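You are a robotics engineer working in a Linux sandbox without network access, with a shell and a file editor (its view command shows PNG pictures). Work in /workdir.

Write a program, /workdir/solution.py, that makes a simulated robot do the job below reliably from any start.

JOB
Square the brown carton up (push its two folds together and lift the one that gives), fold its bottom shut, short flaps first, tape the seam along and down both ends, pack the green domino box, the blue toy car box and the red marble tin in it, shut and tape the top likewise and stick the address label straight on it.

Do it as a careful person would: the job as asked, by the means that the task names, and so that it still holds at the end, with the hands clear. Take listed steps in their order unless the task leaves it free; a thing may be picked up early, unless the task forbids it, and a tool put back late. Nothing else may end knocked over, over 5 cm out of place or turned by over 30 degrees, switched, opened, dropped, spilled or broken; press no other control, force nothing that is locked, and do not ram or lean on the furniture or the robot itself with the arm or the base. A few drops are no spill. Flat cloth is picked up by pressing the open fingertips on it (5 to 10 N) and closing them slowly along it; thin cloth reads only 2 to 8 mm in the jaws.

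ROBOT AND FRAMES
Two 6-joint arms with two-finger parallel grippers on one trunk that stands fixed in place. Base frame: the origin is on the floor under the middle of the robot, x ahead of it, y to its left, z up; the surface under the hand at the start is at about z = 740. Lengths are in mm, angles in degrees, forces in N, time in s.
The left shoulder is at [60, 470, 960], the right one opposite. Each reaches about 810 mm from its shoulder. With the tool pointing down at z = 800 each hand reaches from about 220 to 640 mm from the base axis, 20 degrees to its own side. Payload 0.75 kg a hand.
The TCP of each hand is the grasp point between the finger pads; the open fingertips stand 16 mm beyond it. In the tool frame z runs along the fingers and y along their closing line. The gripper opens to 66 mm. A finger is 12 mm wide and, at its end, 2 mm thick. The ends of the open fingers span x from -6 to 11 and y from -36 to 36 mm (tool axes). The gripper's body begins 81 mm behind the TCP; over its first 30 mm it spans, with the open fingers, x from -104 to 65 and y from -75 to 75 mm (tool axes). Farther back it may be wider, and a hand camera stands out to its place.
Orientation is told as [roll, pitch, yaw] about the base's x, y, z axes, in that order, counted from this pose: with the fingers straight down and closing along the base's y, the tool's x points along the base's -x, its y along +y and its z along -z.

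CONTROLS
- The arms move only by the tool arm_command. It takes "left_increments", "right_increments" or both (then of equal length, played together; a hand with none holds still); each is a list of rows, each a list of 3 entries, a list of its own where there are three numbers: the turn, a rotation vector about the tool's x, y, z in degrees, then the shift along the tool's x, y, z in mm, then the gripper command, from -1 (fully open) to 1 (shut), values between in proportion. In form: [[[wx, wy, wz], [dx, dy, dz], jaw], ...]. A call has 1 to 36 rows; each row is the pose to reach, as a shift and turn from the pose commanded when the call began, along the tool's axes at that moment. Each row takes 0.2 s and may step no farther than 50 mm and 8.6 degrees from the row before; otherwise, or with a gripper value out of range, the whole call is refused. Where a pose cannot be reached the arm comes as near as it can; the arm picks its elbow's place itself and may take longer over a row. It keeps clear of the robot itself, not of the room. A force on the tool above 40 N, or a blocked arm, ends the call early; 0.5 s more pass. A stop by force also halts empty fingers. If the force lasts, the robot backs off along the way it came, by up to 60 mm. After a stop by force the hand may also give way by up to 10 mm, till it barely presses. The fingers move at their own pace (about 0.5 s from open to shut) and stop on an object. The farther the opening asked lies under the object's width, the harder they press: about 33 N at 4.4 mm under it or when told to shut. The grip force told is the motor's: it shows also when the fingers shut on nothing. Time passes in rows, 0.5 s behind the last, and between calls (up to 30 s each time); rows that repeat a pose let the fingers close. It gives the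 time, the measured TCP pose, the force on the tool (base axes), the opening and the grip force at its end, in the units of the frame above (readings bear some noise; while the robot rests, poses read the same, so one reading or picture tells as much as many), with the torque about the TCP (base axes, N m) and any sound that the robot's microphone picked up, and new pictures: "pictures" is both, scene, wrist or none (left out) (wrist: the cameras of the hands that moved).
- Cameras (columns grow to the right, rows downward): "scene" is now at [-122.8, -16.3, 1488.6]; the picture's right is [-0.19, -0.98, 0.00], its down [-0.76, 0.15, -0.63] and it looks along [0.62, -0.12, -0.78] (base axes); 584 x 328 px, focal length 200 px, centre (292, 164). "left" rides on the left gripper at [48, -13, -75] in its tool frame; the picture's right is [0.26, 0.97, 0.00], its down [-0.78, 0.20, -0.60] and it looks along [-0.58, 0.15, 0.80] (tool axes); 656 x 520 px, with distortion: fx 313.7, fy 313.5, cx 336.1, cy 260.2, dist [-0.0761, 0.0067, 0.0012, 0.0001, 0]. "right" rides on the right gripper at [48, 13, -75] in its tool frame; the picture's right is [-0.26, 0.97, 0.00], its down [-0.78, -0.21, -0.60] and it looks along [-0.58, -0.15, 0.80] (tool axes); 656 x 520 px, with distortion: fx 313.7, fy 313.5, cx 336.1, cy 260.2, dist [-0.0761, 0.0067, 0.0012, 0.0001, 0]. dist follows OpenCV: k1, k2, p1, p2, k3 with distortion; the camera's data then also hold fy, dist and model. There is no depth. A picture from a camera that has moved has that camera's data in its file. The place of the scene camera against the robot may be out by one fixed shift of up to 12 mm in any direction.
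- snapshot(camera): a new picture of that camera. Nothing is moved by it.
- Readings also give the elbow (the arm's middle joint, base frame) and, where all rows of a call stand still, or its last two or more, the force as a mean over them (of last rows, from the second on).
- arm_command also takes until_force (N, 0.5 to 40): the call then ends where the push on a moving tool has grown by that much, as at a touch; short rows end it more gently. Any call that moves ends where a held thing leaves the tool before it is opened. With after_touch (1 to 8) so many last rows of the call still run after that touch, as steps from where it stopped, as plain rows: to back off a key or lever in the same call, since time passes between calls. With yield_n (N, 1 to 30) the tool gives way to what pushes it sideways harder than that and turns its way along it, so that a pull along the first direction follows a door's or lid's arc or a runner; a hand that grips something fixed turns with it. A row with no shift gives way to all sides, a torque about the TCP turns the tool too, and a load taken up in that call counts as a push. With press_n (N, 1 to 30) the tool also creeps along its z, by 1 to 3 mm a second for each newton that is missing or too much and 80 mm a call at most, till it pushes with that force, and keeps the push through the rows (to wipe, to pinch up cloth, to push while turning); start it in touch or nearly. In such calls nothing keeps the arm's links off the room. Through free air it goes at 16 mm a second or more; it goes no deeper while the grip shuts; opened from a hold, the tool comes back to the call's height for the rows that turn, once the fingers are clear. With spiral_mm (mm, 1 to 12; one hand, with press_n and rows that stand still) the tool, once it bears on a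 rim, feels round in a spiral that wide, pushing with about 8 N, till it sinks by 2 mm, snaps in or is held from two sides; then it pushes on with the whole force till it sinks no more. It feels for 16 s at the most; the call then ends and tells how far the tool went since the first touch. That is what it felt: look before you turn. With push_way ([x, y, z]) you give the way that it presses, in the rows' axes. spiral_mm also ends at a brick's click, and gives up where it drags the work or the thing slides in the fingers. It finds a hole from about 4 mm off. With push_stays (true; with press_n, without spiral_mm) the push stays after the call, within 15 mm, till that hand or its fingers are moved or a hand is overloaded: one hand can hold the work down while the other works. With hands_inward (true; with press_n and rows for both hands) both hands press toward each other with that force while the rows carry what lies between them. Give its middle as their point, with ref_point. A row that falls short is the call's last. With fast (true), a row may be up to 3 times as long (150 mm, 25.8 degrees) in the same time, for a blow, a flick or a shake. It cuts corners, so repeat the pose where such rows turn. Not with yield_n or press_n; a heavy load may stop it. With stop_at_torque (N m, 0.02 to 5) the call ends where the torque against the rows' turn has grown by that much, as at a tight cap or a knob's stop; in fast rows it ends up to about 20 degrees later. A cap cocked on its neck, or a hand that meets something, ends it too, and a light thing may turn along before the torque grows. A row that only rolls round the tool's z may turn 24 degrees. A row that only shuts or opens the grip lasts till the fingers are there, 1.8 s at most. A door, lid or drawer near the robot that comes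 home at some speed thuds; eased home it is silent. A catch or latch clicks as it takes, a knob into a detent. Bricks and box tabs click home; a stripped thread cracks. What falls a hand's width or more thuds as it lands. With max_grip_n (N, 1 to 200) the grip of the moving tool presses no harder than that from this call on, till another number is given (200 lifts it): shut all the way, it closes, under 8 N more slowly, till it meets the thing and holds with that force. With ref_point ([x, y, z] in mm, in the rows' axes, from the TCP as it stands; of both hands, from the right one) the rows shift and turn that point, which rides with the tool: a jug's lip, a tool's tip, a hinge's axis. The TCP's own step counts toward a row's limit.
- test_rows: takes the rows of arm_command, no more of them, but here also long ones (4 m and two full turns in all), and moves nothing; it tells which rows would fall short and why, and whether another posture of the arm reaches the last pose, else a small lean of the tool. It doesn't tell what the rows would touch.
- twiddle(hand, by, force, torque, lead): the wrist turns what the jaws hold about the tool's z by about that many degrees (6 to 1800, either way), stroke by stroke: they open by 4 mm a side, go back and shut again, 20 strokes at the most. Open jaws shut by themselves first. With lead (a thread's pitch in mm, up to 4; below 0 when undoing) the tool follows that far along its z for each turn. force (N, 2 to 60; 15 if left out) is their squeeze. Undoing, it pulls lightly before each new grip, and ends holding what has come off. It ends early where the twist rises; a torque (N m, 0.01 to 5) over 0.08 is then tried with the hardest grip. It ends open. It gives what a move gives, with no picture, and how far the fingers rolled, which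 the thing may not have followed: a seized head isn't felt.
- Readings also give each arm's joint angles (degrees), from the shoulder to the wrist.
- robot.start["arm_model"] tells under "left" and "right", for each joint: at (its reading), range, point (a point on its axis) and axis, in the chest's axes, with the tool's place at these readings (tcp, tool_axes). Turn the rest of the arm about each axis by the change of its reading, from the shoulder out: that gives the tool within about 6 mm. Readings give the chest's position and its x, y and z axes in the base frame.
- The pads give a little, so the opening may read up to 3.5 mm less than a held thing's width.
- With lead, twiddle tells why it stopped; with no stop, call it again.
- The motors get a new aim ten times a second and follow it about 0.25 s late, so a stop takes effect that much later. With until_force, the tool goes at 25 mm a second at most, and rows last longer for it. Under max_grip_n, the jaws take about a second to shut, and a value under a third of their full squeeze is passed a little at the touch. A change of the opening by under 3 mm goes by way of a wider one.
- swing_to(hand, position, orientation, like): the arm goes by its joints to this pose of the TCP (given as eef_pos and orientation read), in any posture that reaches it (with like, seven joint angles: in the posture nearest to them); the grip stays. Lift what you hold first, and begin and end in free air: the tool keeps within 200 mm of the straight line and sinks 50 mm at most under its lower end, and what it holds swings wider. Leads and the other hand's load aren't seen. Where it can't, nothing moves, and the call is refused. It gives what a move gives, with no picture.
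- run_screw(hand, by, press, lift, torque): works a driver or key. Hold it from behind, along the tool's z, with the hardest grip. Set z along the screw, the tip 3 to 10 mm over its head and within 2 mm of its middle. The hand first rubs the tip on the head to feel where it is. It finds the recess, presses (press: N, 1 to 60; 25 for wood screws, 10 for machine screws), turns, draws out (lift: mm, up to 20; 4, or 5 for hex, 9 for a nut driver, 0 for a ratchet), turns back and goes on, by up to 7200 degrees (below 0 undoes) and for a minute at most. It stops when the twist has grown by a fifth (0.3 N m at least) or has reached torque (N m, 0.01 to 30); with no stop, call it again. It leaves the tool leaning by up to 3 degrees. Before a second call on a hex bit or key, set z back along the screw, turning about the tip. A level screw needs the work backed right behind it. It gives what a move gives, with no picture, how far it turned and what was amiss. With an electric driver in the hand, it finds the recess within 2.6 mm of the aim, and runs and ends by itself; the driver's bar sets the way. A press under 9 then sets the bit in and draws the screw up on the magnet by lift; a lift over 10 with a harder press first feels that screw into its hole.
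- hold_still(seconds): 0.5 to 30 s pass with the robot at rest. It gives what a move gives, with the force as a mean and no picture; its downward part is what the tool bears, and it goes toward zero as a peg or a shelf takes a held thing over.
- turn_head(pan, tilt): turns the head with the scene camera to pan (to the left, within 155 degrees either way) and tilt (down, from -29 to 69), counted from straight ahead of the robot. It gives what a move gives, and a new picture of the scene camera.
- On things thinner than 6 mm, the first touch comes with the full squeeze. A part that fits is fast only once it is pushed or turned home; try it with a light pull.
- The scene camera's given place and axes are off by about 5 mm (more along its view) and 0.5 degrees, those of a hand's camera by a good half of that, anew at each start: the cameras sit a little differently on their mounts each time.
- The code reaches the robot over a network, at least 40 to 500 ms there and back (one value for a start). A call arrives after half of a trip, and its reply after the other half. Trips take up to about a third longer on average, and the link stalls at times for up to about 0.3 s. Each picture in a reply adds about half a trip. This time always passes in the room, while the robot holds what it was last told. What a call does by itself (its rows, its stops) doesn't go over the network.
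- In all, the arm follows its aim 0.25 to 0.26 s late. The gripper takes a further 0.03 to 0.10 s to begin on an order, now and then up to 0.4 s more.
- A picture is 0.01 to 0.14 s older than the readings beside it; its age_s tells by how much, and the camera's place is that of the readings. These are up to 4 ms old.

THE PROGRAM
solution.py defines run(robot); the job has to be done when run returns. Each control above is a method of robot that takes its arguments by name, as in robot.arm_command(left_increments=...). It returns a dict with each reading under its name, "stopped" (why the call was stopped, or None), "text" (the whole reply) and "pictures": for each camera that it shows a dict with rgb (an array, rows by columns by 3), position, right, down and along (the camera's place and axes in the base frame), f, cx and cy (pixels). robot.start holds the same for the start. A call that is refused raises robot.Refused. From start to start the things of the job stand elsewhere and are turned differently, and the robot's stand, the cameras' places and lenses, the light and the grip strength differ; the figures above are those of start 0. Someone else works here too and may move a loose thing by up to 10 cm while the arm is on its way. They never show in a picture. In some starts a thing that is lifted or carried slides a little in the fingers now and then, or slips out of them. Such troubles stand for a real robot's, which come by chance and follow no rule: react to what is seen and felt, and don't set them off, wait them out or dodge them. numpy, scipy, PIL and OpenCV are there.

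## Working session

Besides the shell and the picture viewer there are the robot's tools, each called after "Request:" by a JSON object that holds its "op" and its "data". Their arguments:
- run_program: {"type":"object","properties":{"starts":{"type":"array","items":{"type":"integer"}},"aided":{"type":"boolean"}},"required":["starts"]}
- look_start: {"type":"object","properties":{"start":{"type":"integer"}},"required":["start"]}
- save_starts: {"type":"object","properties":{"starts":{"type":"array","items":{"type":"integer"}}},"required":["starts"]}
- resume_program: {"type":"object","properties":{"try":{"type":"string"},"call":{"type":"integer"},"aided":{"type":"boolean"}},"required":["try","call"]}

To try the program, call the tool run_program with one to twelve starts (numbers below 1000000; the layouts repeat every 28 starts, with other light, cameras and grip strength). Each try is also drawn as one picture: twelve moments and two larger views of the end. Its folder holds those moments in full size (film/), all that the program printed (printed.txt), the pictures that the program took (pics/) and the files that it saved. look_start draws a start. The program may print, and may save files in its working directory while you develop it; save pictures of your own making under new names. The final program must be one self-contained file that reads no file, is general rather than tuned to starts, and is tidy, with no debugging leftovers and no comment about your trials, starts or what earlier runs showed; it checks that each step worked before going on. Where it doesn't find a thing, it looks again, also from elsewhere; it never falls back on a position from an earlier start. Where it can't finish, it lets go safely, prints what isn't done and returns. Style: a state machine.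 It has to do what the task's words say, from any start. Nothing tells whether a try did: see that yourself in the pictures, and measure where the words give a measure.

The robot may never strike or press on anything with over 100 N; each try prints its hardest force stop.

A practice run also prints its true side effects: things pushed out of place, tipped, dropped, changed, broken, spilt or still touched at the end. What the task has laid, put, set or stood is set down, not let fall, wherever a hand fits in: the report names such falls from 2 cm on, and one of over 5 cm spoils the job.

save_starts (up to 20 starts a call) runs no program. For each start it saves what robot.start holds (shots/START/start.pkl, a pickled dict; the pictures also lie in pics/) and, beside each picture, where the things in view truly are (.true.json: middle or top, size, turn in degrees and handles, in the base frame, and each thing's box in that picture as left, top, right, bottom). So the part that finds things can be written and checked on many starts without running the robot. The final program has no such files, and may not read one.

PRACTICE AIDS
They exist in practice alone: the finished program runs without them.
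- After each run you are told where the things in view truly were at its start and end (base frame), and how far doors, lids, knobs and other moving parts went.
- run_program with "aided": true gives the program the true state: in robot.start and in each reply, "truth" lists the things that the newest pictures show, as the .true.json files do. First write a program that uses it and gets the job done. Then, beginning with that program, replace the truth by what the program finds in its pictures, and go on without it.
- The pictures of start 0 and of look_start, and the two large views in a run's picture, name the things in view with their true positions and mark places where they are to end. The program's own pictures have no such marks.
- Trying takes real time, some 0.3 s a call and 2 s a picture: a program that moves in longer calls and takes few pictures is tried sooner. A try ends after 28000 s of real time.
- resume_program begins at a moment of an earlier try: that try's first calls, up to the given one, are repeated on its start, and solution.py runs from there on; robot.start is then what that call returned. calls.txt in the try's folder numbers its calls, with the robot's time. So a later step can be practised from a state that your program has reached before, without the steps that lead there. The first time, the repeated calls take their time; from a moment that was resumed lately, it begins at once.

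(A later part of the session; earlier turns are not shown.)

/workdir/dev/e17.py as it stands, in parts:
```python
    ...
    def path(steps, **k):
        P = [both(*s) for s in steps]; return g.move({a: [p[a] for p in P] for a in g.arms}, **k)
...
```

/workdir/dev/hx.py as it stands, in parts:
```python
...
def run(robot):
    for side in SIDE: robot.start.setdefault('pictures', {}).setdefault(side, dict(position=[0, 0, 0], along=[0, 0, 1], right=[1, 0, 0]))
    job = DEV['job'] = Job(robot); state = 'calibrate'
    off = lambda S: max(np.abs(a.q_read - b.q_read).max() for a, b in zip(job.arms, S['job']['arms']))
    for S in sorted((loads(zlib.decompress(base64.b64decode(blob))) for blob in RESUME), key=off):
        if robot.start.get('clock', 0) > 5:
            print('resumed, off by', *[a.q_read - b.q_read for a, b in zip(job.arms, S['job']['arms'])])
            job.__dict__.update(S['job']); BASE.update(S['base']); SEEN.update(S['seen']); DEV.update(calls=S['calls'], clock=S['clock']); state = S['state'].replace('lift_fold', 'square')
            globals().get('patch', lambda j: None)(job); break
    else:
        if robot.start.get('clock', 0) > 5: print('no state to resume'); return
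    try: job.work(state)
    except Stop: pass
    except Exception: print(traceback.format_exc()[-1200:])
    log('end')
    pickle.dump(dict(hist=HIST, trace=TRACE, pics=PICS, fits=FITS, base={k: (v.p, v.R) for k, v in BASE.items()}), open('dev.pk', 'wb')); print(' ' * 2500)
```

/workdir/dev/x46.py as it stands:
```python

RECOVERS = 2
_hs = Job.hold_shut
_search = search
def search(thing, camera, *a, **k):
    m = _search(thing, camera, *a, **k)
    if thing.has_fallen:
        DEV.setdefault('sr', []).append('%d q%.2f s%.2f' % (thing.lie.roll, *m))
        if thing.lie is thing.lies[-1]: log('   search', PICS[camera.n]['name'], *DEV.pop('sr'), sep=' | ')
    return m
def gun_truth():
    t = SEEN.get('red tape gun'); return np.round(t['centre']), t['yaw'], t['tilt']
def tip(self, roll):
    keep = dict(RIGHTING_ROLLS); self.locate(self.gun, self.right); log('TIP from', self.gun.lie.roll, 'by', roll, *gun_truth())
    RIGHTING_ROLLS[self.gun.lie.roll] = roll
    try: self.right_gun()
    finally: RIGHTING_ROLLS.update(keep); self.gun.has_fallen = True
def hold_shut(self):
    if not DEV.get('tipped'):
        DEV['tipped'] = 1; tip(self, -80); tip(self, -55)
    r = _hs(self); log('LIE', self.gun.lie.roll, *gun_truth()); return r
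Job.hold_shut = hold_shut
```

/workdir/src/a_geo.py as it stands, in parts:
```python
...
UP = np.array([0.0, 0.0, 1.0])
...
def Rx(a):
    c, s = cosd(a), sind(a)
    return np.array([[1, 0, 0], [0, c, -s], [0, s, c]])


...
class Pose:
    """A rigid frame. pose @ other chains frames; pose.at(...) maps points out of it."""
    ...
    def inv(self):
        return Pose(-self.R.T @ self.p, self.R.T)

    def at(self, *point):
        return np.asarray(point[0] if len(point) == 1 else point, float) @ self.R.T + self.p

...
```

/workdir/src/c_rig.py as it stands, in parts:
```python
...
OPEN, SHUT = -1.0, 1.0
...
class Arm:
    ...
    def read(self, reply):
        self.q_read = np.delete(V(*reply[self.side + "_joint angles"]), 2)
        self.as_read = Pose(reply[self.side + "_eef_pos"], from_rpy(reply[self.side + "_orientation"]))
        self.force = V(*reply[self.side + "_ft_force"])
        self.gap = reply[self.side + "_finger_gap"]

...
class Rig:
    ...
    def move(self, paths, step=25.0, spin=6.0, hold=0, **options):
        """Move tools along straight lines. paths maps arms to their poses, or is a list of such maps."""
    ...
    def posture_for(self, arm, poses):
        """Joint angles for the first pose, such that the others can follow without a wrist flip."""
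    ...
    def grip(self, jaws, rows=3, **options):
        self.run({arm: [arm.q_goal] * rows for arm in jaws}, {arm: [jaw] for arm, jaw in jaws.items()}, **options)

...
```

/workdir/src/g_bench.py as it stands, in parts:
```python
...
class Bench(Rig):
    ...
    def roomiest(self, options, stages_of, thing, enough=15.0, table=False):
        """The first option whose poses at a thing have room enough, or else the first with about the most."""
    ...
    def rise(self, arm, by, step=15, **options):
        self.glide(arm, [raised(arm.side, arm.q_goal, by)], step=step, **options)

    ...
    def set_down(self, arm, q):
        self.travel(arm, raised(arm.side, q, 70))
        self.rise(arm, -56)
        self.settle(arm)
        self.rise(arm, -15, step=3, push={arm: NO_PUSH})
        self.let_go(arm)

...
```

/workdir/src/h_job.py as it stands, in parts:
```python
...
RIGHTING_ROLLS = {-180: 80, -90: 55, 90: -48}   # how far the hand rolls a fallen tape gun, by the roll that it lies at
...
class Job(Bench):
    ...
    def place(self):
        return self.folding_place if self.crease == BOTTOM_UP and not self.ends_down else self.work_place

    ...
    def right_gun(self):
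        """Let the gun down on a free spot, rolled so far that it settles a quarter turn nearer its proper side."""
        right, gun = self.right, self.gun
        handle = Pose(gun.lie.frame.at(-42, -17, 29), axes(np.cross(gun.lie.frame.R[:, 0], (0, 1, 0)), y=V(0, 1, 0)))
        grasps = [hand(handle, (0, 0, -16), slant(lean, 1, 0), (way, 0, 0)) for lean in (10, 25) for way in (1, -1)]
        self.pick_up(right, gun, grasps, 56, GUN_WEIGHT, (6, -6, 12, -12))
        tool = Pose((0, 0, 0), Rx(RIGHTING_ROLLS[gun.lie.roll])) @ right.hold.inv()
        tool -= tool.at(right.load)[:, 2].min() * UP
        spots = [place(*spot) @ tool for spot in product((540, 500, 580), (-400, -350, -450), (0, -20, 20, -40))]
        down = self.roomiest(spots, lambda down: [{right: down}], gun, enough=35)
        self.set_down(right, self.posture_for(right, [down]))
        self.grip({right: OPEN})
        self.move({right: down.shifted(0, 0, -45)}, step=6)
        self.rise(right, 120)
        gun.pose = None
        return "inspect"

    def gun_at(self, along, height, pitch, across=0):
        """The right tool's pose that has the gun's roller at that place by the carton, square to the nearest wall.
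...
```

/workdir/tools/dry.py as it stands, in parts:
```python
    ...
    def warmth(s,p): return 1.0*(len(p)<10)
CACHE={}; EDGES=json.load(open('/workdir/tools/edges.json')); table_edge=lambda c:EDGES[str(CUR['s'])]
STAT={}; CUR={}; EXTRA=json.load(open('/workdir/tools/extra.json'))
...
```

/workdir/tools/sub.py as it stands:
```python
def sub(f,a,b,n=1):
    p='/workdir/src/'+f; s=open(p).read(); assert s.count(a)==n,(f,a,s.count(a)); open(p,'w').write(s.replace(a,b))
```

Request:
{"op": "run_program", "data": {"starts": [0,8,10,24], "aided": true}}

```text
start 0: the program ran to its end; ended at 366 s after 174 calls; force stops 0; side effects: none; picture: runs/095_start0/film.png
truly, at the start (base frame, mm): brown carton middle [419.0, -63.0, 742.0], turned -74.0 degrees; green domino box middle [451.0, 163.0, 758.0], turned 131.0 degrees; brown carton inside top [376.0, -76.0, 828.0], turned -74.0 degrees; blue toy car box middle [504.0, 304.0, 760.0], turned 11.0 degrees; red marble tin middle [321.0, -396.0, 766.0], turned -101.0 degrees; address label middle [606.0, 181.0, 815.0], turned -103.0 degrees; brown carton back bottom flap middle [377.0, -253.0, 752.0], turned to 0.0 degrees (shut 90.0, open 0.0); brown carton back wall middle [467.0, -226.0, 752.0], turned to 178.0 degrees (shut 90.0, open 0.0); brown carton left wall middle [409.0, -30.0, 749.0], turned to 2.0 degrees (shut 90.0, open 0.0); brown carton left bottom flap middle [323.0, -55.0, 749.0], turned to 0.0 degrees (shut 90.0, open 0.0); brown carton front bottom flap middle [329.0, -90.0, 742.0], turned to 0.0 degrees (shut 90.0, open 0.0); brown carton left top flap middle [496.0, -4.0, 749.0], turned to 0.0 degrees (shut 90.0, open 0.0); brown carton back top flap middle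 [557.0, -200.0, 752.0], turned to 0.0 degrees (shut 90.0, open 0.0); brown carton front top flap middle [509.0, -37.0, 742.0], turned to 0.0 degrees (shut 90.0, open 0.0); label feeder middle [638.0, 174.0, 777.0], turned -103.0 degrees; red tape gun middle [549.0, -453.0, 769.0], turned -7.0 degrees
truly, at the end (base frame, mm): brown carton middle [334.0, -133.0, 876.0], turned -34.0 degrees; green domino box middle [451.0, 163.0, 758.0], turned 131.0 degrees; blue toy car box middle [504.0, 304.0, 760.0], turned 11.0 degrees; red marble tin middle [318.0, -393.0, 766.0], turned -102.0 degrees; address label middle [606.0, 181.0, 815.0], turned -103.0 degrees; red tape gun middle [434.0, -484.0, 784.0], turned -54.0 degrees; brown carton right wall middle [485.0, -130.0, 876.0], turned to 88.9 degrees (shut 90.0, open 0.0); brown carton front bottom flap middle [351.0, -107.0, 957.0], turned to 46.3 degrees (shut 90.0, open 0.0); brown carton right bottom flap middle [449.0, -106.0, 920.0], turned to 94.9 degrees (shut 90.0, open 0.0); brown carton right top flap middle [485.0, -131.0, 787.0], turned to -0.0 degrees (shut 90.0, open 0.0); brown carton front top flap middle [335.0, -132.0, 783.0], turned to 1.8 degrees (shut 90.0, open 0.0)
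truly, parts that move: brown carton back bottom flap turns from 90 (shut) to 0 (open) degrees: 0 at the start, 0 to 90.5 on the way, 46.2 at the end; brown carton back wall turns from 90 (shut) to 0 (open) degrees: 178 at the start, 45 to 178 on the way, 91.1 at the end; brown carton left wall turns from 90 (shut) to 0 (open) degrees: 2 at the start, 2 to 135 on the way, 88.9 at the end; brown carton left bottom flap turns from 90 (shut) to 0 (open) degrees: 0 at the start, 0 to 159.8 on the way, 93.8 at the end; brown carton front bottom flap turns from 90 (shut) to 0 (open) degrees: 0 at the start, 0 to 90.6 on the way, 46.3 at the end; brown carton left top flap turns from 90 (shut) to 0 (open) degrees: 0 at the start, 0 to 0 on the way, 0 at the end; brown carton back top flap turns from 90 (shut) to 0 (open) degrees: 0 at the start, -0.9 to 1.9 on the way, 0.3 at the end; brown carton front top flap turns from 90 (shut) to 0 (open) degrees: 0 at the start, -0.3 to 4.1 on the way, 1.8 at the end

start 8: the program ran to its end; ended at 445 s after 198 calls; force stops 0; side effects: none; picture: runs/095_start8/film.png
truly, at the start (base frame, mm): brown carton middle [384.0, -123.0, 742.0], turned -91.0 degrees; green domino box middle [378.0, 278.0, 758.0], turned -40.0 degrees; brown carton inside top [339.0, -123.0, 828.0], turned -91.0 degrees; blue toy car box middle [327.0, 170.0, 760.0], turned -7.0 degrees; red marble tin middle [260.0, -470.0, 766.0], turned -90.0 degrees; address label middle [473.0, 140.0, 815.0], turned -90.0 degrees; brown carton back wall middle [382.0, -293.0, 752.0], turned to 178.0 degrees (shut 90.0, open 0.0); brown carton back top flap middle [476.0, -294.0, 752.0], turned to 0.0 degrees (shut 90.0, open 0.0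); brown carton back bottom flap middle [289.0, -292.0, 752.0], turned to 0.0 degrees (shut 90.0, open 0.0); label feeder middle [506.0, 140.0, 777.0], turned -90.0 degrees; brown carton front top flap middle [478.0, -124.0, 742.0], turned to 0.0 degrees (shut 90.0, open 0.0); brown carton left wall middle [384.0, -88.0, 749.0], turned to 2.0 degrees (shut 90.0, open 0.0); brown carton left top flap middle [474.0, -89.0, 749.0], turned to 0.0 degrees (shut 90.0, open 0.0); brown carton left bottom flap middle [294.0, -87.0, 749.0], turned to 0.0 degrees (shut 90.0, open 0.0); brown carton front bottom flap middle [290.0, -123.0, 742.0], turned to 0.0 degrees (shut 90.0, open 0.0); red tape gun middle [419.0, -516.0, 769.0], turned 10.0 degrees
truly, at the end (base frame, mm): brown carton middle [332.0, -133.0, 876.0], turned -36.0 degrees; green domino box middle [378.0, 278.0, 758.0], turned -40.0 degrees; blue toy car box middle [327.0, 170.0, 760.0], turned -7.0 degrees; red marble tin middle [260.0, -470.0, 766.0], turned -90.0 degrees; address label middle [473.0, 140.0, 815.0], turned -90.0 degrees; red tape gun middle [552.0, -426.0, 827.0], turned -24.0 degrees; brown carton right wall middle [483.0, -136.0, 876.0], turned to 89.0 degrees (shut 90.0, open 0.0); brown carton front bottom flap middle [350.0, -108.0, 957.0], turned to 46.7 degrees (shut 90.0, open 0.0); brown carton right bottom flap middle [448.0, -110.0, 921.0], turned to 93.1 degrees (shut 90.0, open 0.0); brown carton right top flap middle [483.0, -136.0, 787.0], turned to -0.0 degrees (shut 90.0, open 0.0); label feeder middle [506.0, 140.0, 777.0], turned -90.0 degrees
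truly, parts that move: brown carton back wall turns from 90 (shut) to 0 (open) degrees: 178 at the start, 45 to 178 on the way, 91 at the end; brown carton back top flap turns from 90 (shut) to 0 (open) degrees: 0 at the start, -0.5 to 1.7 on the way, 0.4 at the end; brown carton back bottom flap turns from 90 (shut) to 0 (open) degrees: 0 at the start, 0 to 90.4 on the way, 46.4 at the end; brown carton front top flap turns from 90 (shut) to 0 (open) degrees: 0 at the start, 0 to 2.8 on the way, 1.7 at the end; brown carton left wall turns from 90 (shut) to 0 (open) degrees: 2 at the start, 2 to 135 on the way, 89 at the end; brown carton left top flap turns from 90 (shut) to 0 (open) degrees: 0 at the start, 0 to 0 on the way, -0 at the end; brown carton left bottom flap turns from 90 (shut) to 0 (open) degrees: 0 at the start, 0 to 157.5 on the way, 93.1 at the end; brown carton front bottom flap turns from 90 (shut) to 0 (open) degrees: 0 at the start, 0 to 90.4 on the way, 46.7 at the end

start 10: the program ran to its end; ended at 434 s after 176 calls; force stops 0; side effects: none; picture: runs/095_start10/film.png
truly, at the start (base frame, mm): brown carton middle [450.0, -21.0, 742.0], turned -95.0 degrees; green domino box middle [392.0, 210.0, 758.0], turned 27.0 degrees; brown carton inside top [406.0, -18.0, 828.0], turned -95.0 degrees; blue toy car box middle [395.0, 387.0, 760.0], turned -131.0 degrees; red marble tin middle [406.0, -409.0, 766.0], turned -88.0 degrees; address label middle [605.0, 184.0, 815.0], turned -65.0 degrees; brown carton back bottom flap middle [343.0, -183.0, 752.0], turned to 0.0 degrees (shut 90.0, open 0.0); brown carton left bottom flap middle [363.0, 21.0, 749.0], turned to 0.0 degrees (shut 90.0, open 0.0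); brown carton left wall middle [453.0, 14.0, 749.0], turned to 2.0 degrees (shut 90.0, open 0.0); brown carton back wall middle [437.0, -191.0, 752.0], turned to 178.0 degrees (shut 90.0, open 0.0); brown carton front bottom flap middle [356.0, -14.0, 742.0], turned to 0.0 degrees (shut 90.0, open 0.0); label feeder middle [635.0, 198.0, 777.0], turned -65.0 degrees; brown carton left top flap middle [542.0, 7.0, 749.0], turned to 0.0 degrees (shut 90.0, open 0.0); brown carton back top flap middle [530.0, -198.0, 752.0], turned to 0.0 degrees (shut 90.0, open 0.0); brown carton front top flap middle [544.0, -29.0, 742.0], turned to 0.0 degrees (shut 90.0, open 0.0)
truly, at the end (base frame, mm): brown carton middle [334.0, -137.0, 876.0], turned -35.0 degrees; green domino box middle [392.0, 210.0, 758.0], turned 27.0 degrees; blue toy car box middle [395.0, 387.0, 760.0], turned -131.0 degrees; red marble tin middle [406.0, -409.0, 766.0], turned -88.0 degrees; address label middle [605.0, 184.0, 815.0], turned -65.0 degrees; red tape gun middle [503.0, -381.0, 789.0], turned -56.0 degrees; brown carton front bottom flap middle [352.0, -111.0, 956.0], turned to 47.4 degrees (shut 90.0, open 0.0); brown carton right wall middle [485.0, -137.0, 876.0], turned to 89.0 degrees (shut 90.0, open 0.0); brown carton right bottom flap middle [450.0, -112.0, 918.0], turned to 97.6 degrees (shut 90.0, open 0.0); brown carton right top flap middle [485.0, -138.0, 787.0], turned to -0.0 degrees (shut 90.0, open 0.0); label feeder middle [635.0, 198.0, 777.0], turned -65.0 degrees; brown carton front top flap middle [335.0, -136.0, 783.0], turned to 1.8 degrees (shut 90.0, open 0.0)
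truly, parts that move: brown carton back bottom flap turns from 90 (shut) to 0 (open) degrees: 0 at the start, 0 to 90.5 on the way, 46.7 at the end; brown carton left bottom flap turns from 90 (shut) to 0 (open) degrees: 0 at the start, 0 to 156.8 on the way, 89.4 at the end; brown carton left wall turns from 90 (shut) to 0 (open) degrees: 2 at the start, 2 to 135 on the way, 89 at the end; brown carton back wall turns from 90 (shut) to 0 (open) degrees: 178 at the start, 45 to 178 on the way, 91 at the end; brown carton front bottom flap turns from 90 (shut) to 0 (open) degrees: 0 at the start, 0 to 90.4 on the way, 47.4 at the end; brown carton left top flap turns from 90 (shut) to 0 (open) degrees: 0 at the start, 0 to 0 on the way, 0 at the end; brown carton back top flap turns from 90 (shut) to 0 (open) degrees: 0 at the start, -1.2 to 2.2 on the way, 0 at the end; brown carton front top flap turns from 90 (shut) to 0 (open) degrees: 0 at the start, -0.6 to 2.9 on the way, 1.8 at the end

start 24: the program ran to its end; ended at 440 s after 209 calls; force stops 0; side effects: none; picture: runs/095_start24/film.png
truly, at the start (base frame, mm): brown carton middle [410.0, -173.0, 742.0], turned -78.0 degrees; green domino box middle [337.0, 189.0, 758.0], turned 91.0 degrees; brown carton inside top [366.0, -182.0, 828.0], turned -78.0 degrees; blue toy car box middle [245.0, 227.0, 760.0], turned -74.0 degrees; red marble tin middle [249.0, -373.0, 766.0], turned -83.0 degrees; address label middle [481.0, 166.0, 815.0], turned -106.0 degrees; label feeder middle [513.0, 156.0, 777.0], turned -106.0 degrees; brown carton left wall middle [403.0, -139.0, 749.0], turned to 2.0 degrees (shut 90.0, open 0.0); brown carton left bottom flap middle [315.0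, -157.0, 749.0], turned to 0.0 degrees (shut 90.0, open 0.0); brown carton left top flap middle [491.0, -121.0, 749.0], turned to 0.0 degrees (shut 90.0, open 0.0); brown carton back bottom flap middle [352.0, -358.0, 752.0], turned to 0.0 degrees (shut 90.0, open 0.0); brown carton back wall middle [444.0, -340.0, 752.0], turned to 178.0 degrees (shut 90.0, open 0.0); brown carton front bottom flap middle [318.0, -192.0, 742.0], turned to 0.0 degrees (shut 90.0, open 0.0); brown carton front top flap middle [502.0, -154.0, 742.0], turned to 0.0 degrees (shut 90.0, open 0.0); brown carton back top flap middle [536.0, -321.0, 752.0], turned to 0.0 degrees (shut 90.0, open 0.0); red tape gun middle [509.0, -516.0, 769.0], turned -8.0 degrees
truly, at the end (base frame, mm): brown carton middle [332.0, -135.0, 876.0], turned -36.0 degrees; green domino box middle [337.0, 189.0, 758.0], turned 91.0 degrees; blue toy car box middle [245.0, 227.0, 760.0], turned -74.0 degrees; red marble tin middle [249.0, -373.0, 766.0], turned -83.0 degrees; address label middle [481.0, 166.0, 815.0], turned -106.0 degrees; red tape gun middle [520.0, -434.0, 827.0], turned -4.0 degrees; brown carton right wall middle [482.0, -138.0, 876.0], turned to 89.5 degrees (shut 90.0, open 0.0); brown carton front bottom flap middle [350.0, -110.0, 957.0], turned to 46.3 degrees (shut 90.0, open 0.0); brown carton right bottom flap middle [447.0, -112.0, 922.0], turned to 92.2 degrees (shut 90.0, open 0.0); label feeder middle [513.0, 156.0, 777.0], turned -106.0 degrees; brown carton right top flap middle [482.0, -138.0, 787.0], turned to 0.0 degrees (shut 90.0, open 0.0); brown carton front top flap middle [333.0, -134.0, 783.0], turned to 2.0 degrees (shut 90.0, open 0.0)
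truly, parts that move: brown carton left wall turns from 90 (shut) to 0 (open) degrees: 2 at the start, 2 to 135 on the way, 89.5 at the end; brown carton left bottom flap turns from 90 (shut) to 0 (open) degrees: 0 at the start, 0 to 153.1 on the way, 87.8 at the end; brown carton left top flap turns from 90 (shut) to 0 (open) degrees: 0 at the start, 0 to 0 on the way, 0 at the end; brown carton back bottom flap turns from 90 (shut) to 0 (open) degrees: 0 at the start, 0 to 90.4 on the way, 46.2 at the end; brown carton back wall turns from 90 (shut) to 0 (open) degrees: 178 at the start, 45 to 178 on the way, 90.5 at the end; brown carton front bottom flap turns from 90 (shut) to 0 (open) degrees: 0 at the start, 0 to 90.4 on the way, 46.3 at the end; brown carton front top flap turns from 90 (shut) to 0 (open) degrees: 0 at the start, 0 to 3.3 on the way, 2 at the end; brown carton back top flap turns from 90 (shut) to 0 (open) degrees: 0 at the start, -1.1 to 1.4 on the way, 0.6 at the end
```

```bash
cd /workdir && for s in 0 8 10 24; do echo "--- $s"; sed -n '/TIP/,$p' runs/095_start$s/printed.txt | cut -c1-170 | grep -v "^ *$" | grep -v "carton q\|marble tin q"; done; python3 - <<'E'
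import cv2,numpy as np,glob
ims=[]
for s in (0,8,10,24):
    f=sorted(glob.glob('/workdir/runs/095_start%d/film/*.png'%s))
    ims.append(np.hstack([cv2.imread(x)[20:300,220:640] for x in f[-3:]]))
cv2.imwrite('/workdir/view/a.png',np.vstack(ims))
E
```

```text
--- 0
#155 t323 TIP from 0 by -80 [ 549. -453.  769.] -7.0 0
#155 t323 == right_gun [388 -64] -35 [ 2 95 95 40 49] | truth [ 334 -133  876] yaw -34.0 tilt 90 bb=46 bw=91 fb=46 ft=2 lb=94 lw=89 rb=95 rw=89
#157 t324    confirm tape gun q0.83 s0.87 d [-1  0  0] [0 0 0] err [1 6 0]
#160 t332    has_moved tape gun q0.92 s1.00 d [-1  0  0] [0 0 0] err [1 6 0]
#173 t366    ! hold_shut:2334 tip>locate heard: thud
all last):
  File "solution.py", line 2308, in run
    try: job.work(state)
         ~~~~~~~~^^^^^^^
  File "solution.py", line 2186, in work
    state = getattr(self, state)()
  File "solution.py", line 2334, in hold_shut
    DEV['tipped'] = 1; tip(self, -80); tip(self, -55)
                                       ~~~^^^^^^^^^^^
  File "solution.py", line 2328, in tip
    keep = dict(RIGHTING_ROLLS); self.locate(self.gun, self.right); log('TIP from', self.gun.lie.roll, 'by', roll, *gun_truth())
                                 ~~~~~~~~~~~^^^^^^^^^^^^^^^^^^^^^^
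  File "solution.py", line 1249, in locate
    self.find(thing)
    ~~~~~~~~~^^^^^^^
  File "solution.py", line 1236, in find
    if self.spot(thing, scene or self.picture()):
       ~~~~~~~~~^^^^^^^^^^^^^^^^^^^^^^^^^^^^^^^^
  File "solution.py", line 1227, in spot
    match = search(thing, camera, self.in_the_way(thing))
  File "solution.py", line 2323, in search
    if thing.lie is thing.lies[-1]: log('   search', PICS[camera.n]['name'], *DEV.pop('sr'), sep=' | ')
                                    ~~~^^^^^^^^^^^^^^^^^^^^^^^^^^^^^^^^^^^^^^^^^^^^^^^^^^^^^^^^^^^^^^^^
TypeError: log() got an unexpected keyword argument 'sep'
#174 t366 end
--- 8
#177 t390 TIP from 0 by -80 [ 419. -516.  769.] 10.0 0
#177 t390 == right_gun [388 -63] -36 [ 1 95 95 40 48] | truth [ 332 -133  876] yaw -36.0 tilt 90 bb=46 bw=91 fb=47 ft=2 lb=93 lw=89 rb=93 rw=89
#179 t392    confirm tape gun q0.85 s0.98 d [0 0 0] [0 0 0] err [0 1 0]
#183 t402    has_moved tape gun q0.93 s1.00 d [-1  0  0] [0 0 1] err [1 1 0]
all last):
  File "solution.py", line 2308, in run
    try: job.work(state)
         ~~~~~~~~^^^^^^^
  File "solution.py", line 2186, in work
    state = getattr(self, state)()
  File "solution.py", line 2334, in hold_shut
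    DEV['tipped'] = 1; tip(self, -80); tip(self, -55)
                                       ~~~^^^^^^^^^^^
  File "solution.py", line 2328, in tip
    keep = dict(RIGHTING_ROLLS); self.locate(self.gun, self.right); log('TIP from', self.gun.lie.roll, 'by', roll, *gun_truth())
                                 ~~~~~~~~~~~^^^^^^^^^^^^^^^^^^^^^^
  File "solution.py", line 1249, in locate
    self.find(thing)
    ~~~~~~~~~^^^^^^^
  File "solution.py", line 1236, in find
    if self.spot(thing, scene or self.picture()):
       ~~~~~~~~~^^^^^^^^^^^^^^^^^^^^^^^^^^^^^^^^
  File "solution.py", line 1227, in spot
    match = search(thing, camera, self.in_the_way(thing))
  File "solution.py", line 2323, in search
    if thing.lie is thing.lies[-1]: log('   search', PICS[camera.n]['name'], *DEV.pop('sr'), sep=' | ')
                                    ~~~^^^^^^^^^^^^^^^^^^^^^^^^^^^^^^^^^^^^^^^^^^^^^^^^^^^^^^^^^^^^^^^^
TypeError: log() got an unexpected keyword argument 'sep'
#198 t445 end
--- 10
#153 t365 TIP from 0 by -80 [ 634. -414.  769.] 16.0 0
#153 t365 == right_gun [388 -64] -35 [ 2 95 95 40 49] | truth [ 334 -137  876] yaw -35.0 tilt 90 bb=47 bw=91 fb=47 ft=2 lb=89 lw=89 rb=98 rw=89
#155 t367    confirm tape gun q0.86 s0.91 d [0 0 0] [0 0 0] err [ 0 -1  0]
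#159 t381    has_moved tape gun q0.92 s1.00 d [-1 -1  0] [0 0 0] err [1 0 0]
all last):
  File "solution.py", line 2308, in run
    try: job.work(state)
         ~~~~~~~~^^^^^^^
  File "solution.py", line 2186, in work
    state = getattr(self, state)()
  File "solution.py", line 2334, in hold_shut
    DEV['tipped'] = 1; tip(self, -80); tip(self, -55)
                                       ~~~^^^^^^^^^^^
  File "solution.py", line 2328, in tip
    keep = dict(RIGHTING_ROLLS); self.locate(self.gun, self.right); log('TIP from', self.gun.lie.roll, 'by', roll, *gun_truth())
                                 ~~~~~~~~~~~^^^^^^^^^^^^^^^^^^^^^^
  File "solution.py", line 1249, in locate
    self.find(thing)
    ~~~~~~~~~^^^^^^^
  File "solution.py", line 1236, in find
    if self.spot(thing, scene or self.picture()):
       ~~~~~~~~~^^^^^^^^^^^^^^^^^^^^^^^^^^^^^^^^
  File "solution.py", line 1227, in spot
    match = search(thing, camera, self.in_the_way(thing))
  File "solution.py", line 2323, in search
    if thing.lie is thing.lies[-1]: log('   search', PICS[camera.n]['name'], *DEV.pop('sr'), sep=' | ')
                                    ~~~^^^^^^^^^^^^^^^^^^^^^^^^^^^^^^^^^^^^^^^^^^^^^^^^^^^^^^^^^^^^^^^^
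TypeError: log() got an unexpected keyword argument 'sep'
#176 t433 end
--- 24
#189 t400 TIP from 0 by -80 [ 509. -516.  769.] -8.0 0
#189 t400 == right_gun [389 -64] -36 [ 1 95 95 48 49] | truth [ 332 -135  876] yaw -36.0 tilt 90 bb=46 bt=1 bw=90 fb=46 ft=2 lb=88 lw=90 rb=92 rw=90
#191 t401    confirm tape gun q0.80 s0.98 d [-1  0  0] [0 0 0] err [-2  0  0]
#194 t405    has_moved tape gun q0.94 s0.82 d [-2  1  0] [0 0 0] err [ 0 -1  0]
all last):
  File "solution.py", line 2308, in run
    try: job.work(state)
         ~~~~~~~~^^^^^^^
  File "solution.py", line 2186, in work
    state = getattr(self, state)()
  File "solution.py", line 2334, in hold_shut
    DEV['tipped'] = 1; tip(self, -80); tip(self, -55)
                                       ~~~^^^^^^^^^^^
  File "solution.py", line 2328, in tip
    keep = dict(RIGHTING_ROLLS); self.locate(self.gun, self.right); log('TIP from', self.gun.lie.roll, 'by', roll, *gun_truth())
                                 ~~~~~~~~~~~^^^^^^^^^^^^^^^^^^^^^^
  File "solution.py", line 1249, in locate
    self.find(thing)
    ~~~~~~~~~^^^^^^^
  File "solution.py", line 1236, in find
    if self.spot(thing, scene or self.picture()):
       ~~~~~~~~~^^^^^^^^^^^^^^^^^^^^^^^^^^^^^^^^
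  File "solution.py", line 1227, in spot
    match = search(thing, camera, self.in_the_way(thing))
  File "solution.py", line 2323, in search
    if thing.lie is thing.lies[-1]: log('   search', PICS[camera.n]['name'], *DEV.pop('sr'), sep=' | ')
                                    ~~~^^^^^^^^^^^^^^^^^^^^^^^^^^^^^^^^^^^^^^^^^^^^^^^^^^^^^^^^^^^^^^^^
TypeError: log() got an unexpected keyword argument 'sep'
#209 t440 end
```

View /workdir/view/a.png

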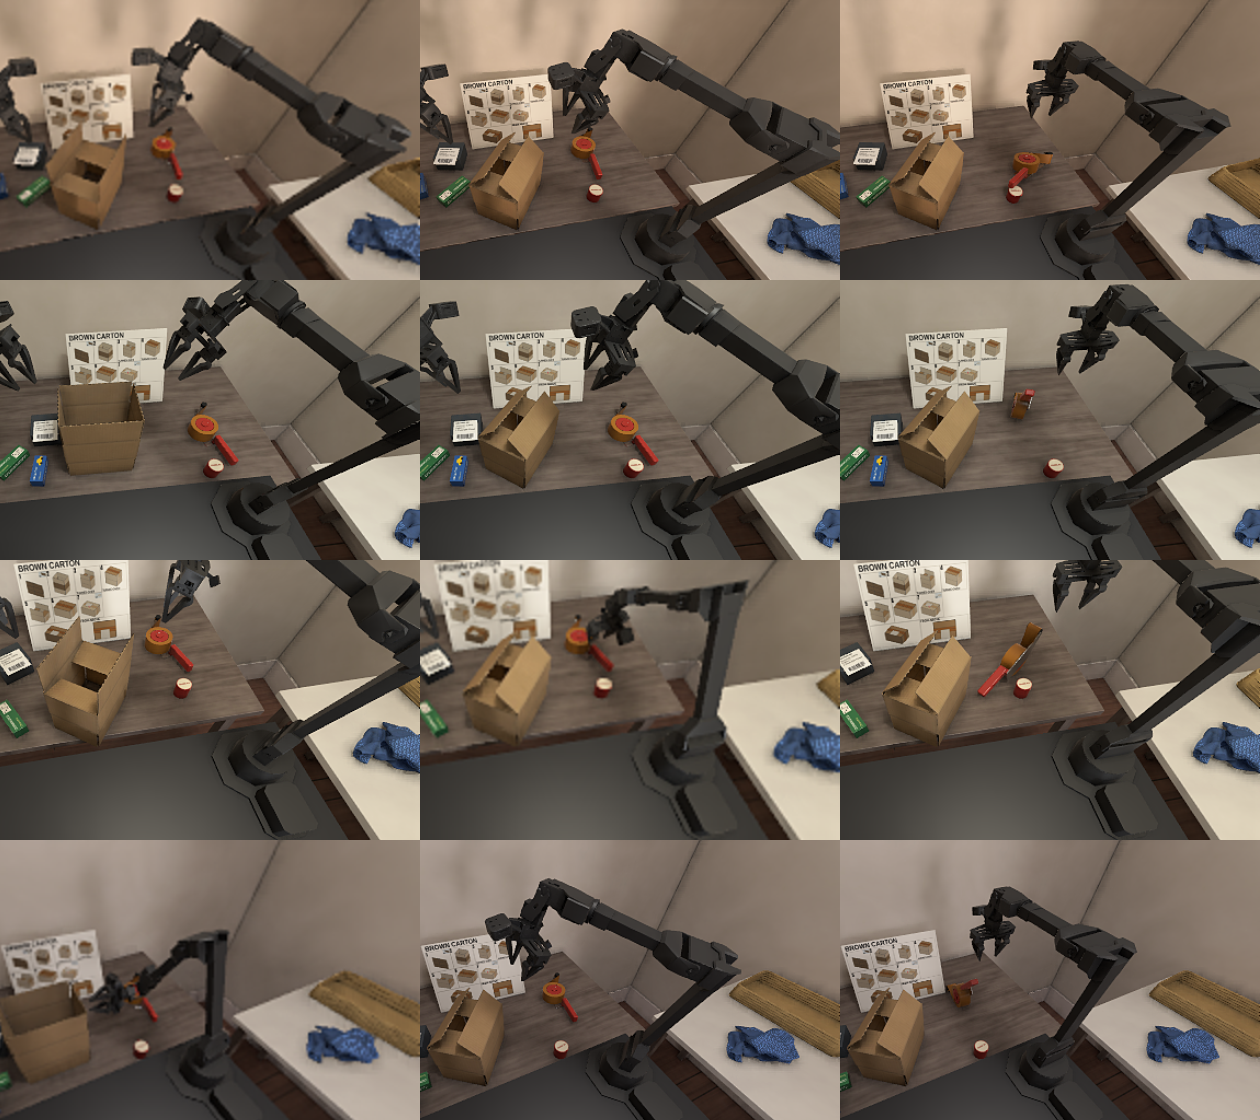

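```bash
cd /workdir && python3 - <<'E'
import sys; sys.path.insert(0,'/workdir/tools')
from sub import sub
s=open('src/h_job.py').read()
a=s.index('        tool = Pose((0, 0, 0), Rx(RIGHTING'); b=s.index('        gun.pose = None\n        return "inspect"\n\n    def gun_at')
s=s[:a]+'''        rolled = Pose((0, 0, 0), Rx(RIGHTING_ROLLS[gun.lie.roll])) @ right.hold.inv()
        rolled -= rolled.at(right.load)[:, 2].min() * UP
        upright = Pose(rolled.p, right.hold.R.T)
        spot = self.roomiest([place(*at) for at in product((540, 500, 580), (-400, -350, -450), (0, -20, 20, -40))],
                             lambda spot: [{right: spot @ rolled}, {right: spot @ upright}], gun, enough=35)
        self.set_down(right, self.posture_for(right, [spot @ rolled, spot @ upright]))
        self.grip({right: OPEN})
        self.move({right: spot @ upright}, spin=5)
        self.rise(right, 90)
'''+s[b:]
open('src/h_job.py','w').write(s)
E
sed -i "s/\*DEV.pop('sr'), sep=' | ')/' | '.join(DEV.pop('sr')))/" dev/x46.py; sed -i 's/format_exc()\[-1200:\]/format_exc()[-500:]/' dev/hx.py
tools/mk stop=tape x=x46.py
```

```text
built 13:57:21
```

Request:
{"op": "run_program", "data": {"starts": [0,8,10,24], "aided": true}}

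```text
start 0: the program ran to its end; ended at 508 s after 235 calls; force stops 3, the hardest at 40 N; side effects: pc gun is still touched; picture: runs/096_start0/film.png
truly, at the start (base frame, mm): brown carton middle [419.0, -63.0, 742.0], turned -74.0 degrees; green domino box middle [451.0, 163.0, 758.0], turned 131.0 degrees; brown carton inside top [376.0, -76.0, 828.0], turned -74.0 degrees; blue toy car box middle [504.0, 304.0, 760.0], turned 11.0 degrees; red marble tin middle [321.0, -396.0, 766.0], turned -101.0 degrees; address label middle [606.0, 181.0, 815.0], turned -103.0 degrees; brown carton back bottom flap middle [377.0, -253.0, 752.0], turned to 0.0 degrees (shut 90.0, open 0.0); brown carton back wall middle [467.0, -226.0, 752.0], turned to 178.0 degrees (shut 90.0, open 0.0); brown carton left wall middle [409.0, -30.0, 749.0], turned to 2.0 degrees (shut 90.0, open 0.0); brown carton left bottom flap middle [323.0, -55.0, 749.0], turned to 0.0 degrees (shut 90.0, open 0.0); brown carton front bottom flap middle [329.0, -90.0, 742.0], turned to 0.0 degrees (shut 90.0, open 0.0); brown carton left top flap middle [496.0, -4.0, 749.0], turned to 0.0 degrees (shut 90.0, open 0.0); brown carton back top flap middle [557.0, -200.0, 752.0], turned to 0.0 degrees (shut 90.0, open 0.0); brown carton front top flap middle [509.0, -37.0, 742.0], turned to 0.0 degrees (shut 90.0, open 0.0); label feeder middle [638.0, 174.0, 777.0], turned -103.0 degrees; red tape gun middle [549.0, -453.0, 769.0], turned -7.0 degrees
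truly, at the end (base frame, mm): brown carton middle [330.0, -134.0, 876.0], turned -37.0 degrees; green domino box middle [451.0, 163.0, 758.0], turned 131.0 degrees; blue toy car box middle [504.0, 304.0, 760.0], turned 11.0 degrees; red marble tin middle [320.0, -396.0, 766.0], turned -100.0 degrees; address label middle [606.0, 181.0, 815.0], turned -103.0 degrees; red tape gun middle [530.0, -374.0, 789.0], turned -13.0 degrees; brown carton right top flap middle [478.0, -136.0, 787.0], turned to -0.0 degrees (shut 90.0, open 0.0); brown carton back bottom flap middle [412.0, -18.0, 957.0], turned to 46.6 degrees (shut 90.0, open 0.0); brown carton left bottom flap middle [317.0, -16.0, 920.0], turned to 94.6 degrees (shut 90.0, open 0.0); brown carton right bottom flap middle [444.0, -111.0, 917.0], turned to 98.7 degrees (shut 90.0, open 0.0); brown carton left wall middle [283.0, 9.0, 876.0], turned to 90.8 degrees (shut 90.0, open 0.0); brown carton front top flap middle [331.0, -133.0, 783.0], turned to 2.1 degrees (shut 90.0, open 0.0); brown carton front bottom flap middle [348.0, -109.0, 957.0], turned to 46.5 degrees (shut 90.0, open 0.0); brown carton back wall middle [431.0, 7.0, 876.0], turned to 89.2 degrees (shut 90.0, open 0.0); brown carton left top flap middle [283.0, 9.0, 787.0], turned to 0.0 degrees (shut 90.0, open 0.0); brown carton back top flap middle [431.0, 7.0, 783.0], turned to -0.4 degrees (shut 90.0, open 0.0)
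truly, parts that move: brown carton back bottom flap turns from 90 (shut) to 0 (open) degrees: 0 at the start, 0 to 90.8 on the way, 46.6 at the end; brown carton back wall turns from 90 (shut) to 0 (open) degrees: 178 at the start, 45 to 178 on the way, 89.2 at the end; brown carton left wall turns from 90 (shut) to 0 (open) degrees: 2 at the start, 2 to 135 on the way, 90.8 at the end; brown carton left bottom flap turns from 90 (shut) to 0 (open) degrees: 0 at the start, 0 to 161.1 on the way, 94.6 at the end; brown carton front bottom flap turns from 90 (shut) to 0 (open) degrees: 0 at the start, 0 to 90.7 on the way, 46.5 at the end; brown carton left top flap turns from 90 (shut) to 0 (open) degrees: 0 at the start, 0 to 0 on the way, 0 at the end; brown carton back top flap turns from 90 (shut) to 0 (open) degrees: 0 at the start, -1.1 to 1.4 on the way, -0.4 at the end; brown carton front top flap turns from 90 (shut) to 0 (open) degrees: 0 at the start, -0.4 to 3.4 on the way, 2.1 at the end

start 8: the program ran to its end; ended at 776 s after 314 calls; force stops 1, the hardest at 40 N; side effects: none; picture: runs/096_start8/film.png
truly, at the start (base frame, mm): brown carton middle [384.0, -123.0, 742.0], turned -91.0 degrees; green domino box middle [378.0, 278.0, 758.0], turned -40.0 degrees; brown carton inside top [339.0, -123.0, 828.0], turned -91.0 degrees; blue toy car box middle [327.0, 170.0, 760.0], turned -7.0 degrees; red marble tin middle [260.0, -470.0, 766.0], turned -90.0 degrees; address label middle [473.0, 140.0, 815.0], turned -90.0 degrees; brown carton back wall middle [382.0, -293.0, 752.0], turned to 178.0 degrees (shut 90.0, open 0.0); brown carton back top flap middle [476.0, -294.0, 752.0], turned to 0.0 degrees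 (shut 90.0, open 0.0); brown carton back bottom flap middle [289.0, -292.0, 752.0], turned to 0.0 degrees (shut 90.0, open 0.0); label feeder middle [506.0, 140.0, 777.0], turned -90.0 degrees; brown carton front top flap middle [478.0, -124.0, 742.0], turned to 0.0 degrees (shut 90.0, open 0.0); brown carton left wall middle [384.0, -88.0, 749.0], turned to 2.0 degrees (shut 90.0, open 0.0); brown carton left top flap middle [474.0, -89.0, 749.0], turned to 0.0 degrees (shut 90.0, open 0.0); brown carton left bottom flap middle [294.0, -87.0, 749.0], turned to 0.0 degrees (shut 90.0, open 0.0); brown carton front bottom flap middle [290.0, -123.0, 742.0], turned to 0.0 degrees (shut 90.0, open 0.0); red tape gun middle [419.0, -516.0, 769.0], turned 10.0 degrees
truly, at the end (base frame, mm): brown carton middle [333.0, -134.0, 876.0], turned -36.0 degrees; green domino box middle [378.0, 278.0, 758.0], turned -40.0 degrees; blue toy car box middle [327.0, 170.0, 760.0], turned -7.0 degrees; red marble tin middle [260.0, -470.0, 766.0], turned -90.0 degrees; address label middle [473.0, 140.0, 815.0], turned -90.0 degrees; red tape gun middle [597.0, -441.0, 789.0], turned -27.0 degrees; brown carton back bottom flap middle [418.0, -20.0, 957.0], turned to 46.6 degrees (shut 90.0, open 0.0); brown carton left bottom flap middle [320.0, -19.0, 925.0], turned to 87.7 degrees (shut 90.0, open 0.0); brown carton left wall middle [286.0, 7.0, 876.0], turned to 89.3 degrees (shut 90.0, open 0.0); brown carton front bottom flap middle [351.0, -109.0, 957.0], turned to 46.6 degrees (shut 90.0, open 0.0); brown carton back wall middle [436.0, 6.0, 876.0], turned to 90.7 degrees (shut 90.0, open 0.0); brown carton right bottom flap middle [448.0, -110.0, 921.0], turned to 93.0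 degrees (shut 90.0, open 0.0); leaflet middle [754.0, -180.0, 873.0], turned -90.0 degrees; brown carton left top flap middle [286.0, 7.0, 787.0], turned to -0.0 degrees (shut 90.0, open 0.0); brown carton back top flap middle [436.0, 5.0, 783.0], turned to 0.4 degrees (shut 90.0, open 0.0); label feeder middle [506.0, 140.0, 777.0], turned -90.0 degrees
truly, parts that move: brown carton back wall turns from 90 (shut) to 0 (open) degrees: 178 at the start, 45 to 178 on the way, 90.7 at the end; brown carton back top flap turns from 90 (shut) to 0 (open) degrees: 0 at the start, -1.1 to 2.2 on the way, 0.4 at the end; brown carton back bottom flap turns from 90 (shut) to 0 (open) degrees: 0 at the start, 0 to 90.4 on the way, 46.6 at the end; brown carton front top flap turns from 90 (shut) to 0 (open) degrees: 0 at the start, 0 to 2.9 on the way, 1.5 at the end; brown carton left wall turns from 90 (shut) to 0 (open) degrees: 2 at the start, 2 to 135 on the way, 89.3 at the end; brown carton left top flap turns from 90 (shut) to 0 (open) degrees: 0 at the start, 0 to 0 on the way, -0 at the end; brown carton left bottom flap turns from 90 (shut) to 0 (open) degrees: 0 at the start, 0 to 151.7 on the way, 87.7 at the end; brown carton front bottom flap turns from 90 (shut) to 0 (open) degrees: 0 at the start, 0 to 90.4 on the way, 46.6 at the end

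start 10: the program ran to its end; ended at 578 s after 227 calls; force stops 3, the hardest at 40 N; side effects: pc gun is still touched; picture: runs/096_start10/film.png
truly, at the start (base frame, mm): brown carton middle [450.0, -21.0, 742.0], turned -95.0 degrees; green domino box middle [392.0, 210.0, 758.0], turned 27.0 degrees; brown carton inside top [406.0, -18.0, 828.0], turned -95.0 degrees; blue toy car box middle [395.0, 387.0, 760.0], turned -131.0 degrees; red marble tin middle [406.0, -409.0, 766.0], turned -88.0 degrees; address label middle [605.0, 184.0, 815.0], turned -65.0 degrees; brown carton back bottom flap middle [343.0, -183.0, 752.0], turned to 0.0 degrees (shut 90.0, open 0.0); brown carton left bottom flap middle [363.0, 21.0, 749.0], turned to 0.0 degrees (shut 90.0, open 0.0); brown carton left wall middle [453.0, 14.0, 749.0], turned to 2.0 degrees (shut 90.0, open 0.0); brown carton back wall middle [437.0, -191.0, 752.0], turned to 178.0 degrees (shut 90.0, open 0.0); brown carton front bottom flap middle [356.0, -14.0, 742.0], turned to 0.0 degrees (shut 90.0, open 0.0); label feeder middle [635.0, 198.0, 777.0], turned -65.0 degrees; brown carton left top flap middle [542.0, 7.0, 749.0], turned to 0.0 degrees (shut 90.0, open 0.0); brown carton back top flap middle [530.0, -198.0, 752.0], turned to 0.0 degrees (shut 90.0, open 0.0); brown carton front top flap middle [544.0, -29.0, 742.0], turned to 0.0 degrees (shut 90.0, open 0.0)
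truly, at the end (base frame, mm): brown carton middle [332.0, -134.0, 876.0], turned -38.0 degrees; green domino box middle [392.0, 210.0, 758.0], turned 27.0 degrees; blue toy car box middle [395.0, 387.0, 760.0], turned -131.0 degrees; red marble tin middle [406.0, -409.0, 766.0], turned -88.0 degrees; address label middle [605.0, 184.0, 815.0], turned -65.0 degrees; red tape gun middle [564.0, -440.0, 789.0], turned -34.0 degrees; brown carton back bottom flap middle [422.0, -23.0, 957.0], turned to 46.7 degrees (shut 90.0, open 0.0); brown carton left bottom flap middle [323.0, -19.0, 924.0], turned to 88.5 degrees (shut 90.0, open 0.0); brown carton right top flap middle [483.0, -140.0, 787.0], turned to -0.0 degrees (shut 90.0, open 0.0); brown carton left wall middle [290.0, 8.0, 876.0], turned to 88.6 degrees (shut 90.0, open 0.0); brown carton front bottom flap middle [351.0, -109.0, 957.0], turned to 46.8 degrees (shut 90.0, open 0.0); brown carton back wall middle [441.0, 2.0, 876.0], turned to 91.4 degrees (shut 90.0, open 0.0); brown carton right bottom flap middle [449.0, -113.0, 920.0], turned to 94.3 degrees (shut 90.0, open 0.0); brown carton front top flap middle [333.0, -133.0, 783.0], turned to 1.7 degrees (shut 90.0, open 0.0); brown carton left top flap middle [290.0, 8.0, 787.0], turned to 0.0 degrees (shut 90.0, open 0.0); brown carton back top flap middle [441.0, 2.0, 783.0], turned to 0.0 degrees (shut 90.0, open 0.0)
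truly, parts that move: brown carton back bottom flap turns from 90 (shut) to 0 (open) degrees: 0 at the start, 0 to 90.4 on the way, 46.7 at the end; brown carton left bottom flap turns from 90 (shut) to 0 (open) degrees: 0 at the start, 0 to 151.7 on the way, 88.5 at the end; brown carton left wall turns from 90 (shut) to 0 (open) degrees: 2 at the start, 2 to 135 on the way, 88.6 at the end; brown carton back wall turns from 90 (shut) to 0 (open) degrees: 178 at the start, 45 to 178 on the way, 91.4 at the end; brown carton front bottom flap turns from 90 (shut) to 0 (open) degrees: 0 at the start, 0 to 90.4 on the way, 46.8 at the end; brown carton left top flap turns from 90 (shut) to 0 (open) degrees: 0 at the start, 0 to 0 on the way, 0 at the end; brown carton back top flap turns from 90 (shut) to 0 (open) degrees: 0 at the start, -2 to 2.5 on the way, 0 at the end; brown carton front top flap turns from 90 (shut) to 0 (open) degrees: 0 at the start, 0 to 3 on the way, 1.7 at the end

start 24: the program ran to its end; ended at 726 s after 305 calls; force stops 2, the hardest at 40 N; side effects: none; picture: runs/096_start24/film.png
truly, at the start (base frame, mm): brown carton middle [410.0, -173.0, 742.0], turned -78.0 degrees; green domino box middle [337.0, 189.0, 758.0], turned 91.0 degrees; brown carton inside top [366.0, -182.0, 828.0], turned -78.0 degrees; blue toy car box middle [245.0, 227.0, 760.0], turned -74.0 degrees; red marble tin middle [249.0, -373.0, 766.0], turned -83.0 degrees; address label middle [481.0, 166.0, 815.0], turned -106.0 degrees; label feeder middle [513.0, 156.0, 777.0], turned -106.0 degrees; brown carton left wall middle [403.0, -139.0, 749.0], turned to 2.0 degrees (shut 90.0, open 0.0); brown carton left bottom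 flap middle [315.0, -157.0, 749.0], turned to 0.0 degrees (shut 90.0, open 0.0); brown carton left top flap middle [491.0, -121.0, 749.0], turned to 0.0 degrees (shut 90.0, open 0.0); brown carton back bottom flap middle [352.0, -358.0, 752.0], turned to 0.0 degrees (shut 90.0, open 0.0); brown carton back wall middle [444.0, -340.0, 752.0], turned to 178.0 degrees (shut 90.0, open 0.0); brown carton front bottom flap middle [318.0, -192.0, 742.0], turned to 0.0 degrees (shut 90.0, open 0.0); brown carton front top flap middle [502.0, -154.0, 742.0], turned to 0.0 degrees (shut 90.0, open 0.0); brown carton back top flap middle [536.0, -321.0, 752.0], turned to 0.0 degrees (shut 90.0, open 0.0); red tape gun middle [509.0, -516.0, 769.0], turned -8.0 degrees
truly, at the end (base frame, mm): brown carton middle [331.0, -137.0, 876.0], turned -36.0 degrees; green domino box middle [337.0, 189.0, 758.0], turned 91.0 degrees; blue toy car box middle [245.0, 227.0, 760.0], turned -74.0 degrees; red marble tin middle [249.0, -373.0, 766.0], turned -83.0 degrees; address label middle [481.0, 166.0, 815.0], turned -106.0 degrees; red tape gun middle [608.0, -424.0, 789.0], turned -20.0 degrees; brown carton back bottom flap middle [416.0, -23.0, 957.0], turned to 46.2 degrees (shut 90.0, open 0.0); brown carton left bottom flap middle [319.0, -21.0, 925.0], turned to 87.8 degrees (shut 90.0, open 0.0); brown carton left wall middle [285.0, 5.0, 876.0], turned to 89.5 degrees (shut 90.0, open 0.0); brown carton front bottom flap middle [349.0, -111.0, 957.0], turned to 46.4 degrees (shut 90.0, open 0.0); leaflet middle [747.0, -199.0, 873.0], turned -95.0 degrees; brown carton back wall middle [435.0, 3.0, 876.0], turned to 90.5 degrees (shut 90.0, open 0.0); brown carton right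 top flap middle [481.0, -139.0, 787.0], turned to 0.0 degrees (shut 90.0, open 0.0); brown carton right bottom flap middle [446.0, -113.0, 921.0], turned to 92.5 degrees (shut 90.0, open 0.0); brown carton front top flap middle [331.0, -136.0, 783.0], turned to 1.7 degrees (shut 90.0, open 0.0); brown carton left top flap middle [285.0, 5.0, 787.0], turned to 0.0 degrees (shut 90.0, open 0.0)
truly, parts that move: brown carton left wall turns from 90 (shut) to 0 (open) degrees: 2 at the start, 2 to 135 on the way, 89.5 at the end; brown carton left bottom flap turns from 90 (shut) to 0 (open) degrees: 0 at the start, 0 to 152.3 on the way, 87.8 at the end; brown carton left top flap turns from 90 (shut) to 0 (open) degrees: 0 at the start, 0 to 0 on the way, 0 at the end; brown carton back bottom flap turns from 90 (shut) to 0 (open) degrees: 0 at the start, 0 to 90.4 on the way, 46.2 at the end; brown carton back wall turns from 90 (shut) to 0 (open) degrees: 178 at the start, 45 to 178 on the way, 90.5 at the end; brown carton front bottom flap turns from 90 (shut) to 0 (open) degrees: 0 at the start, 0 to 90.4 on the way, 46.4 at the end; brown carton front top flap turns from 90 (shut) to 0 (open) degrees: 0 at the start, -0.1 to 2.6 on the way, 1.7 at the end; brown carton back top flap turns from 90 (shut) to 0 (open) degrees: 0 at the start, -1.5 to 1.9 on the way, -0.1 at the end
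```

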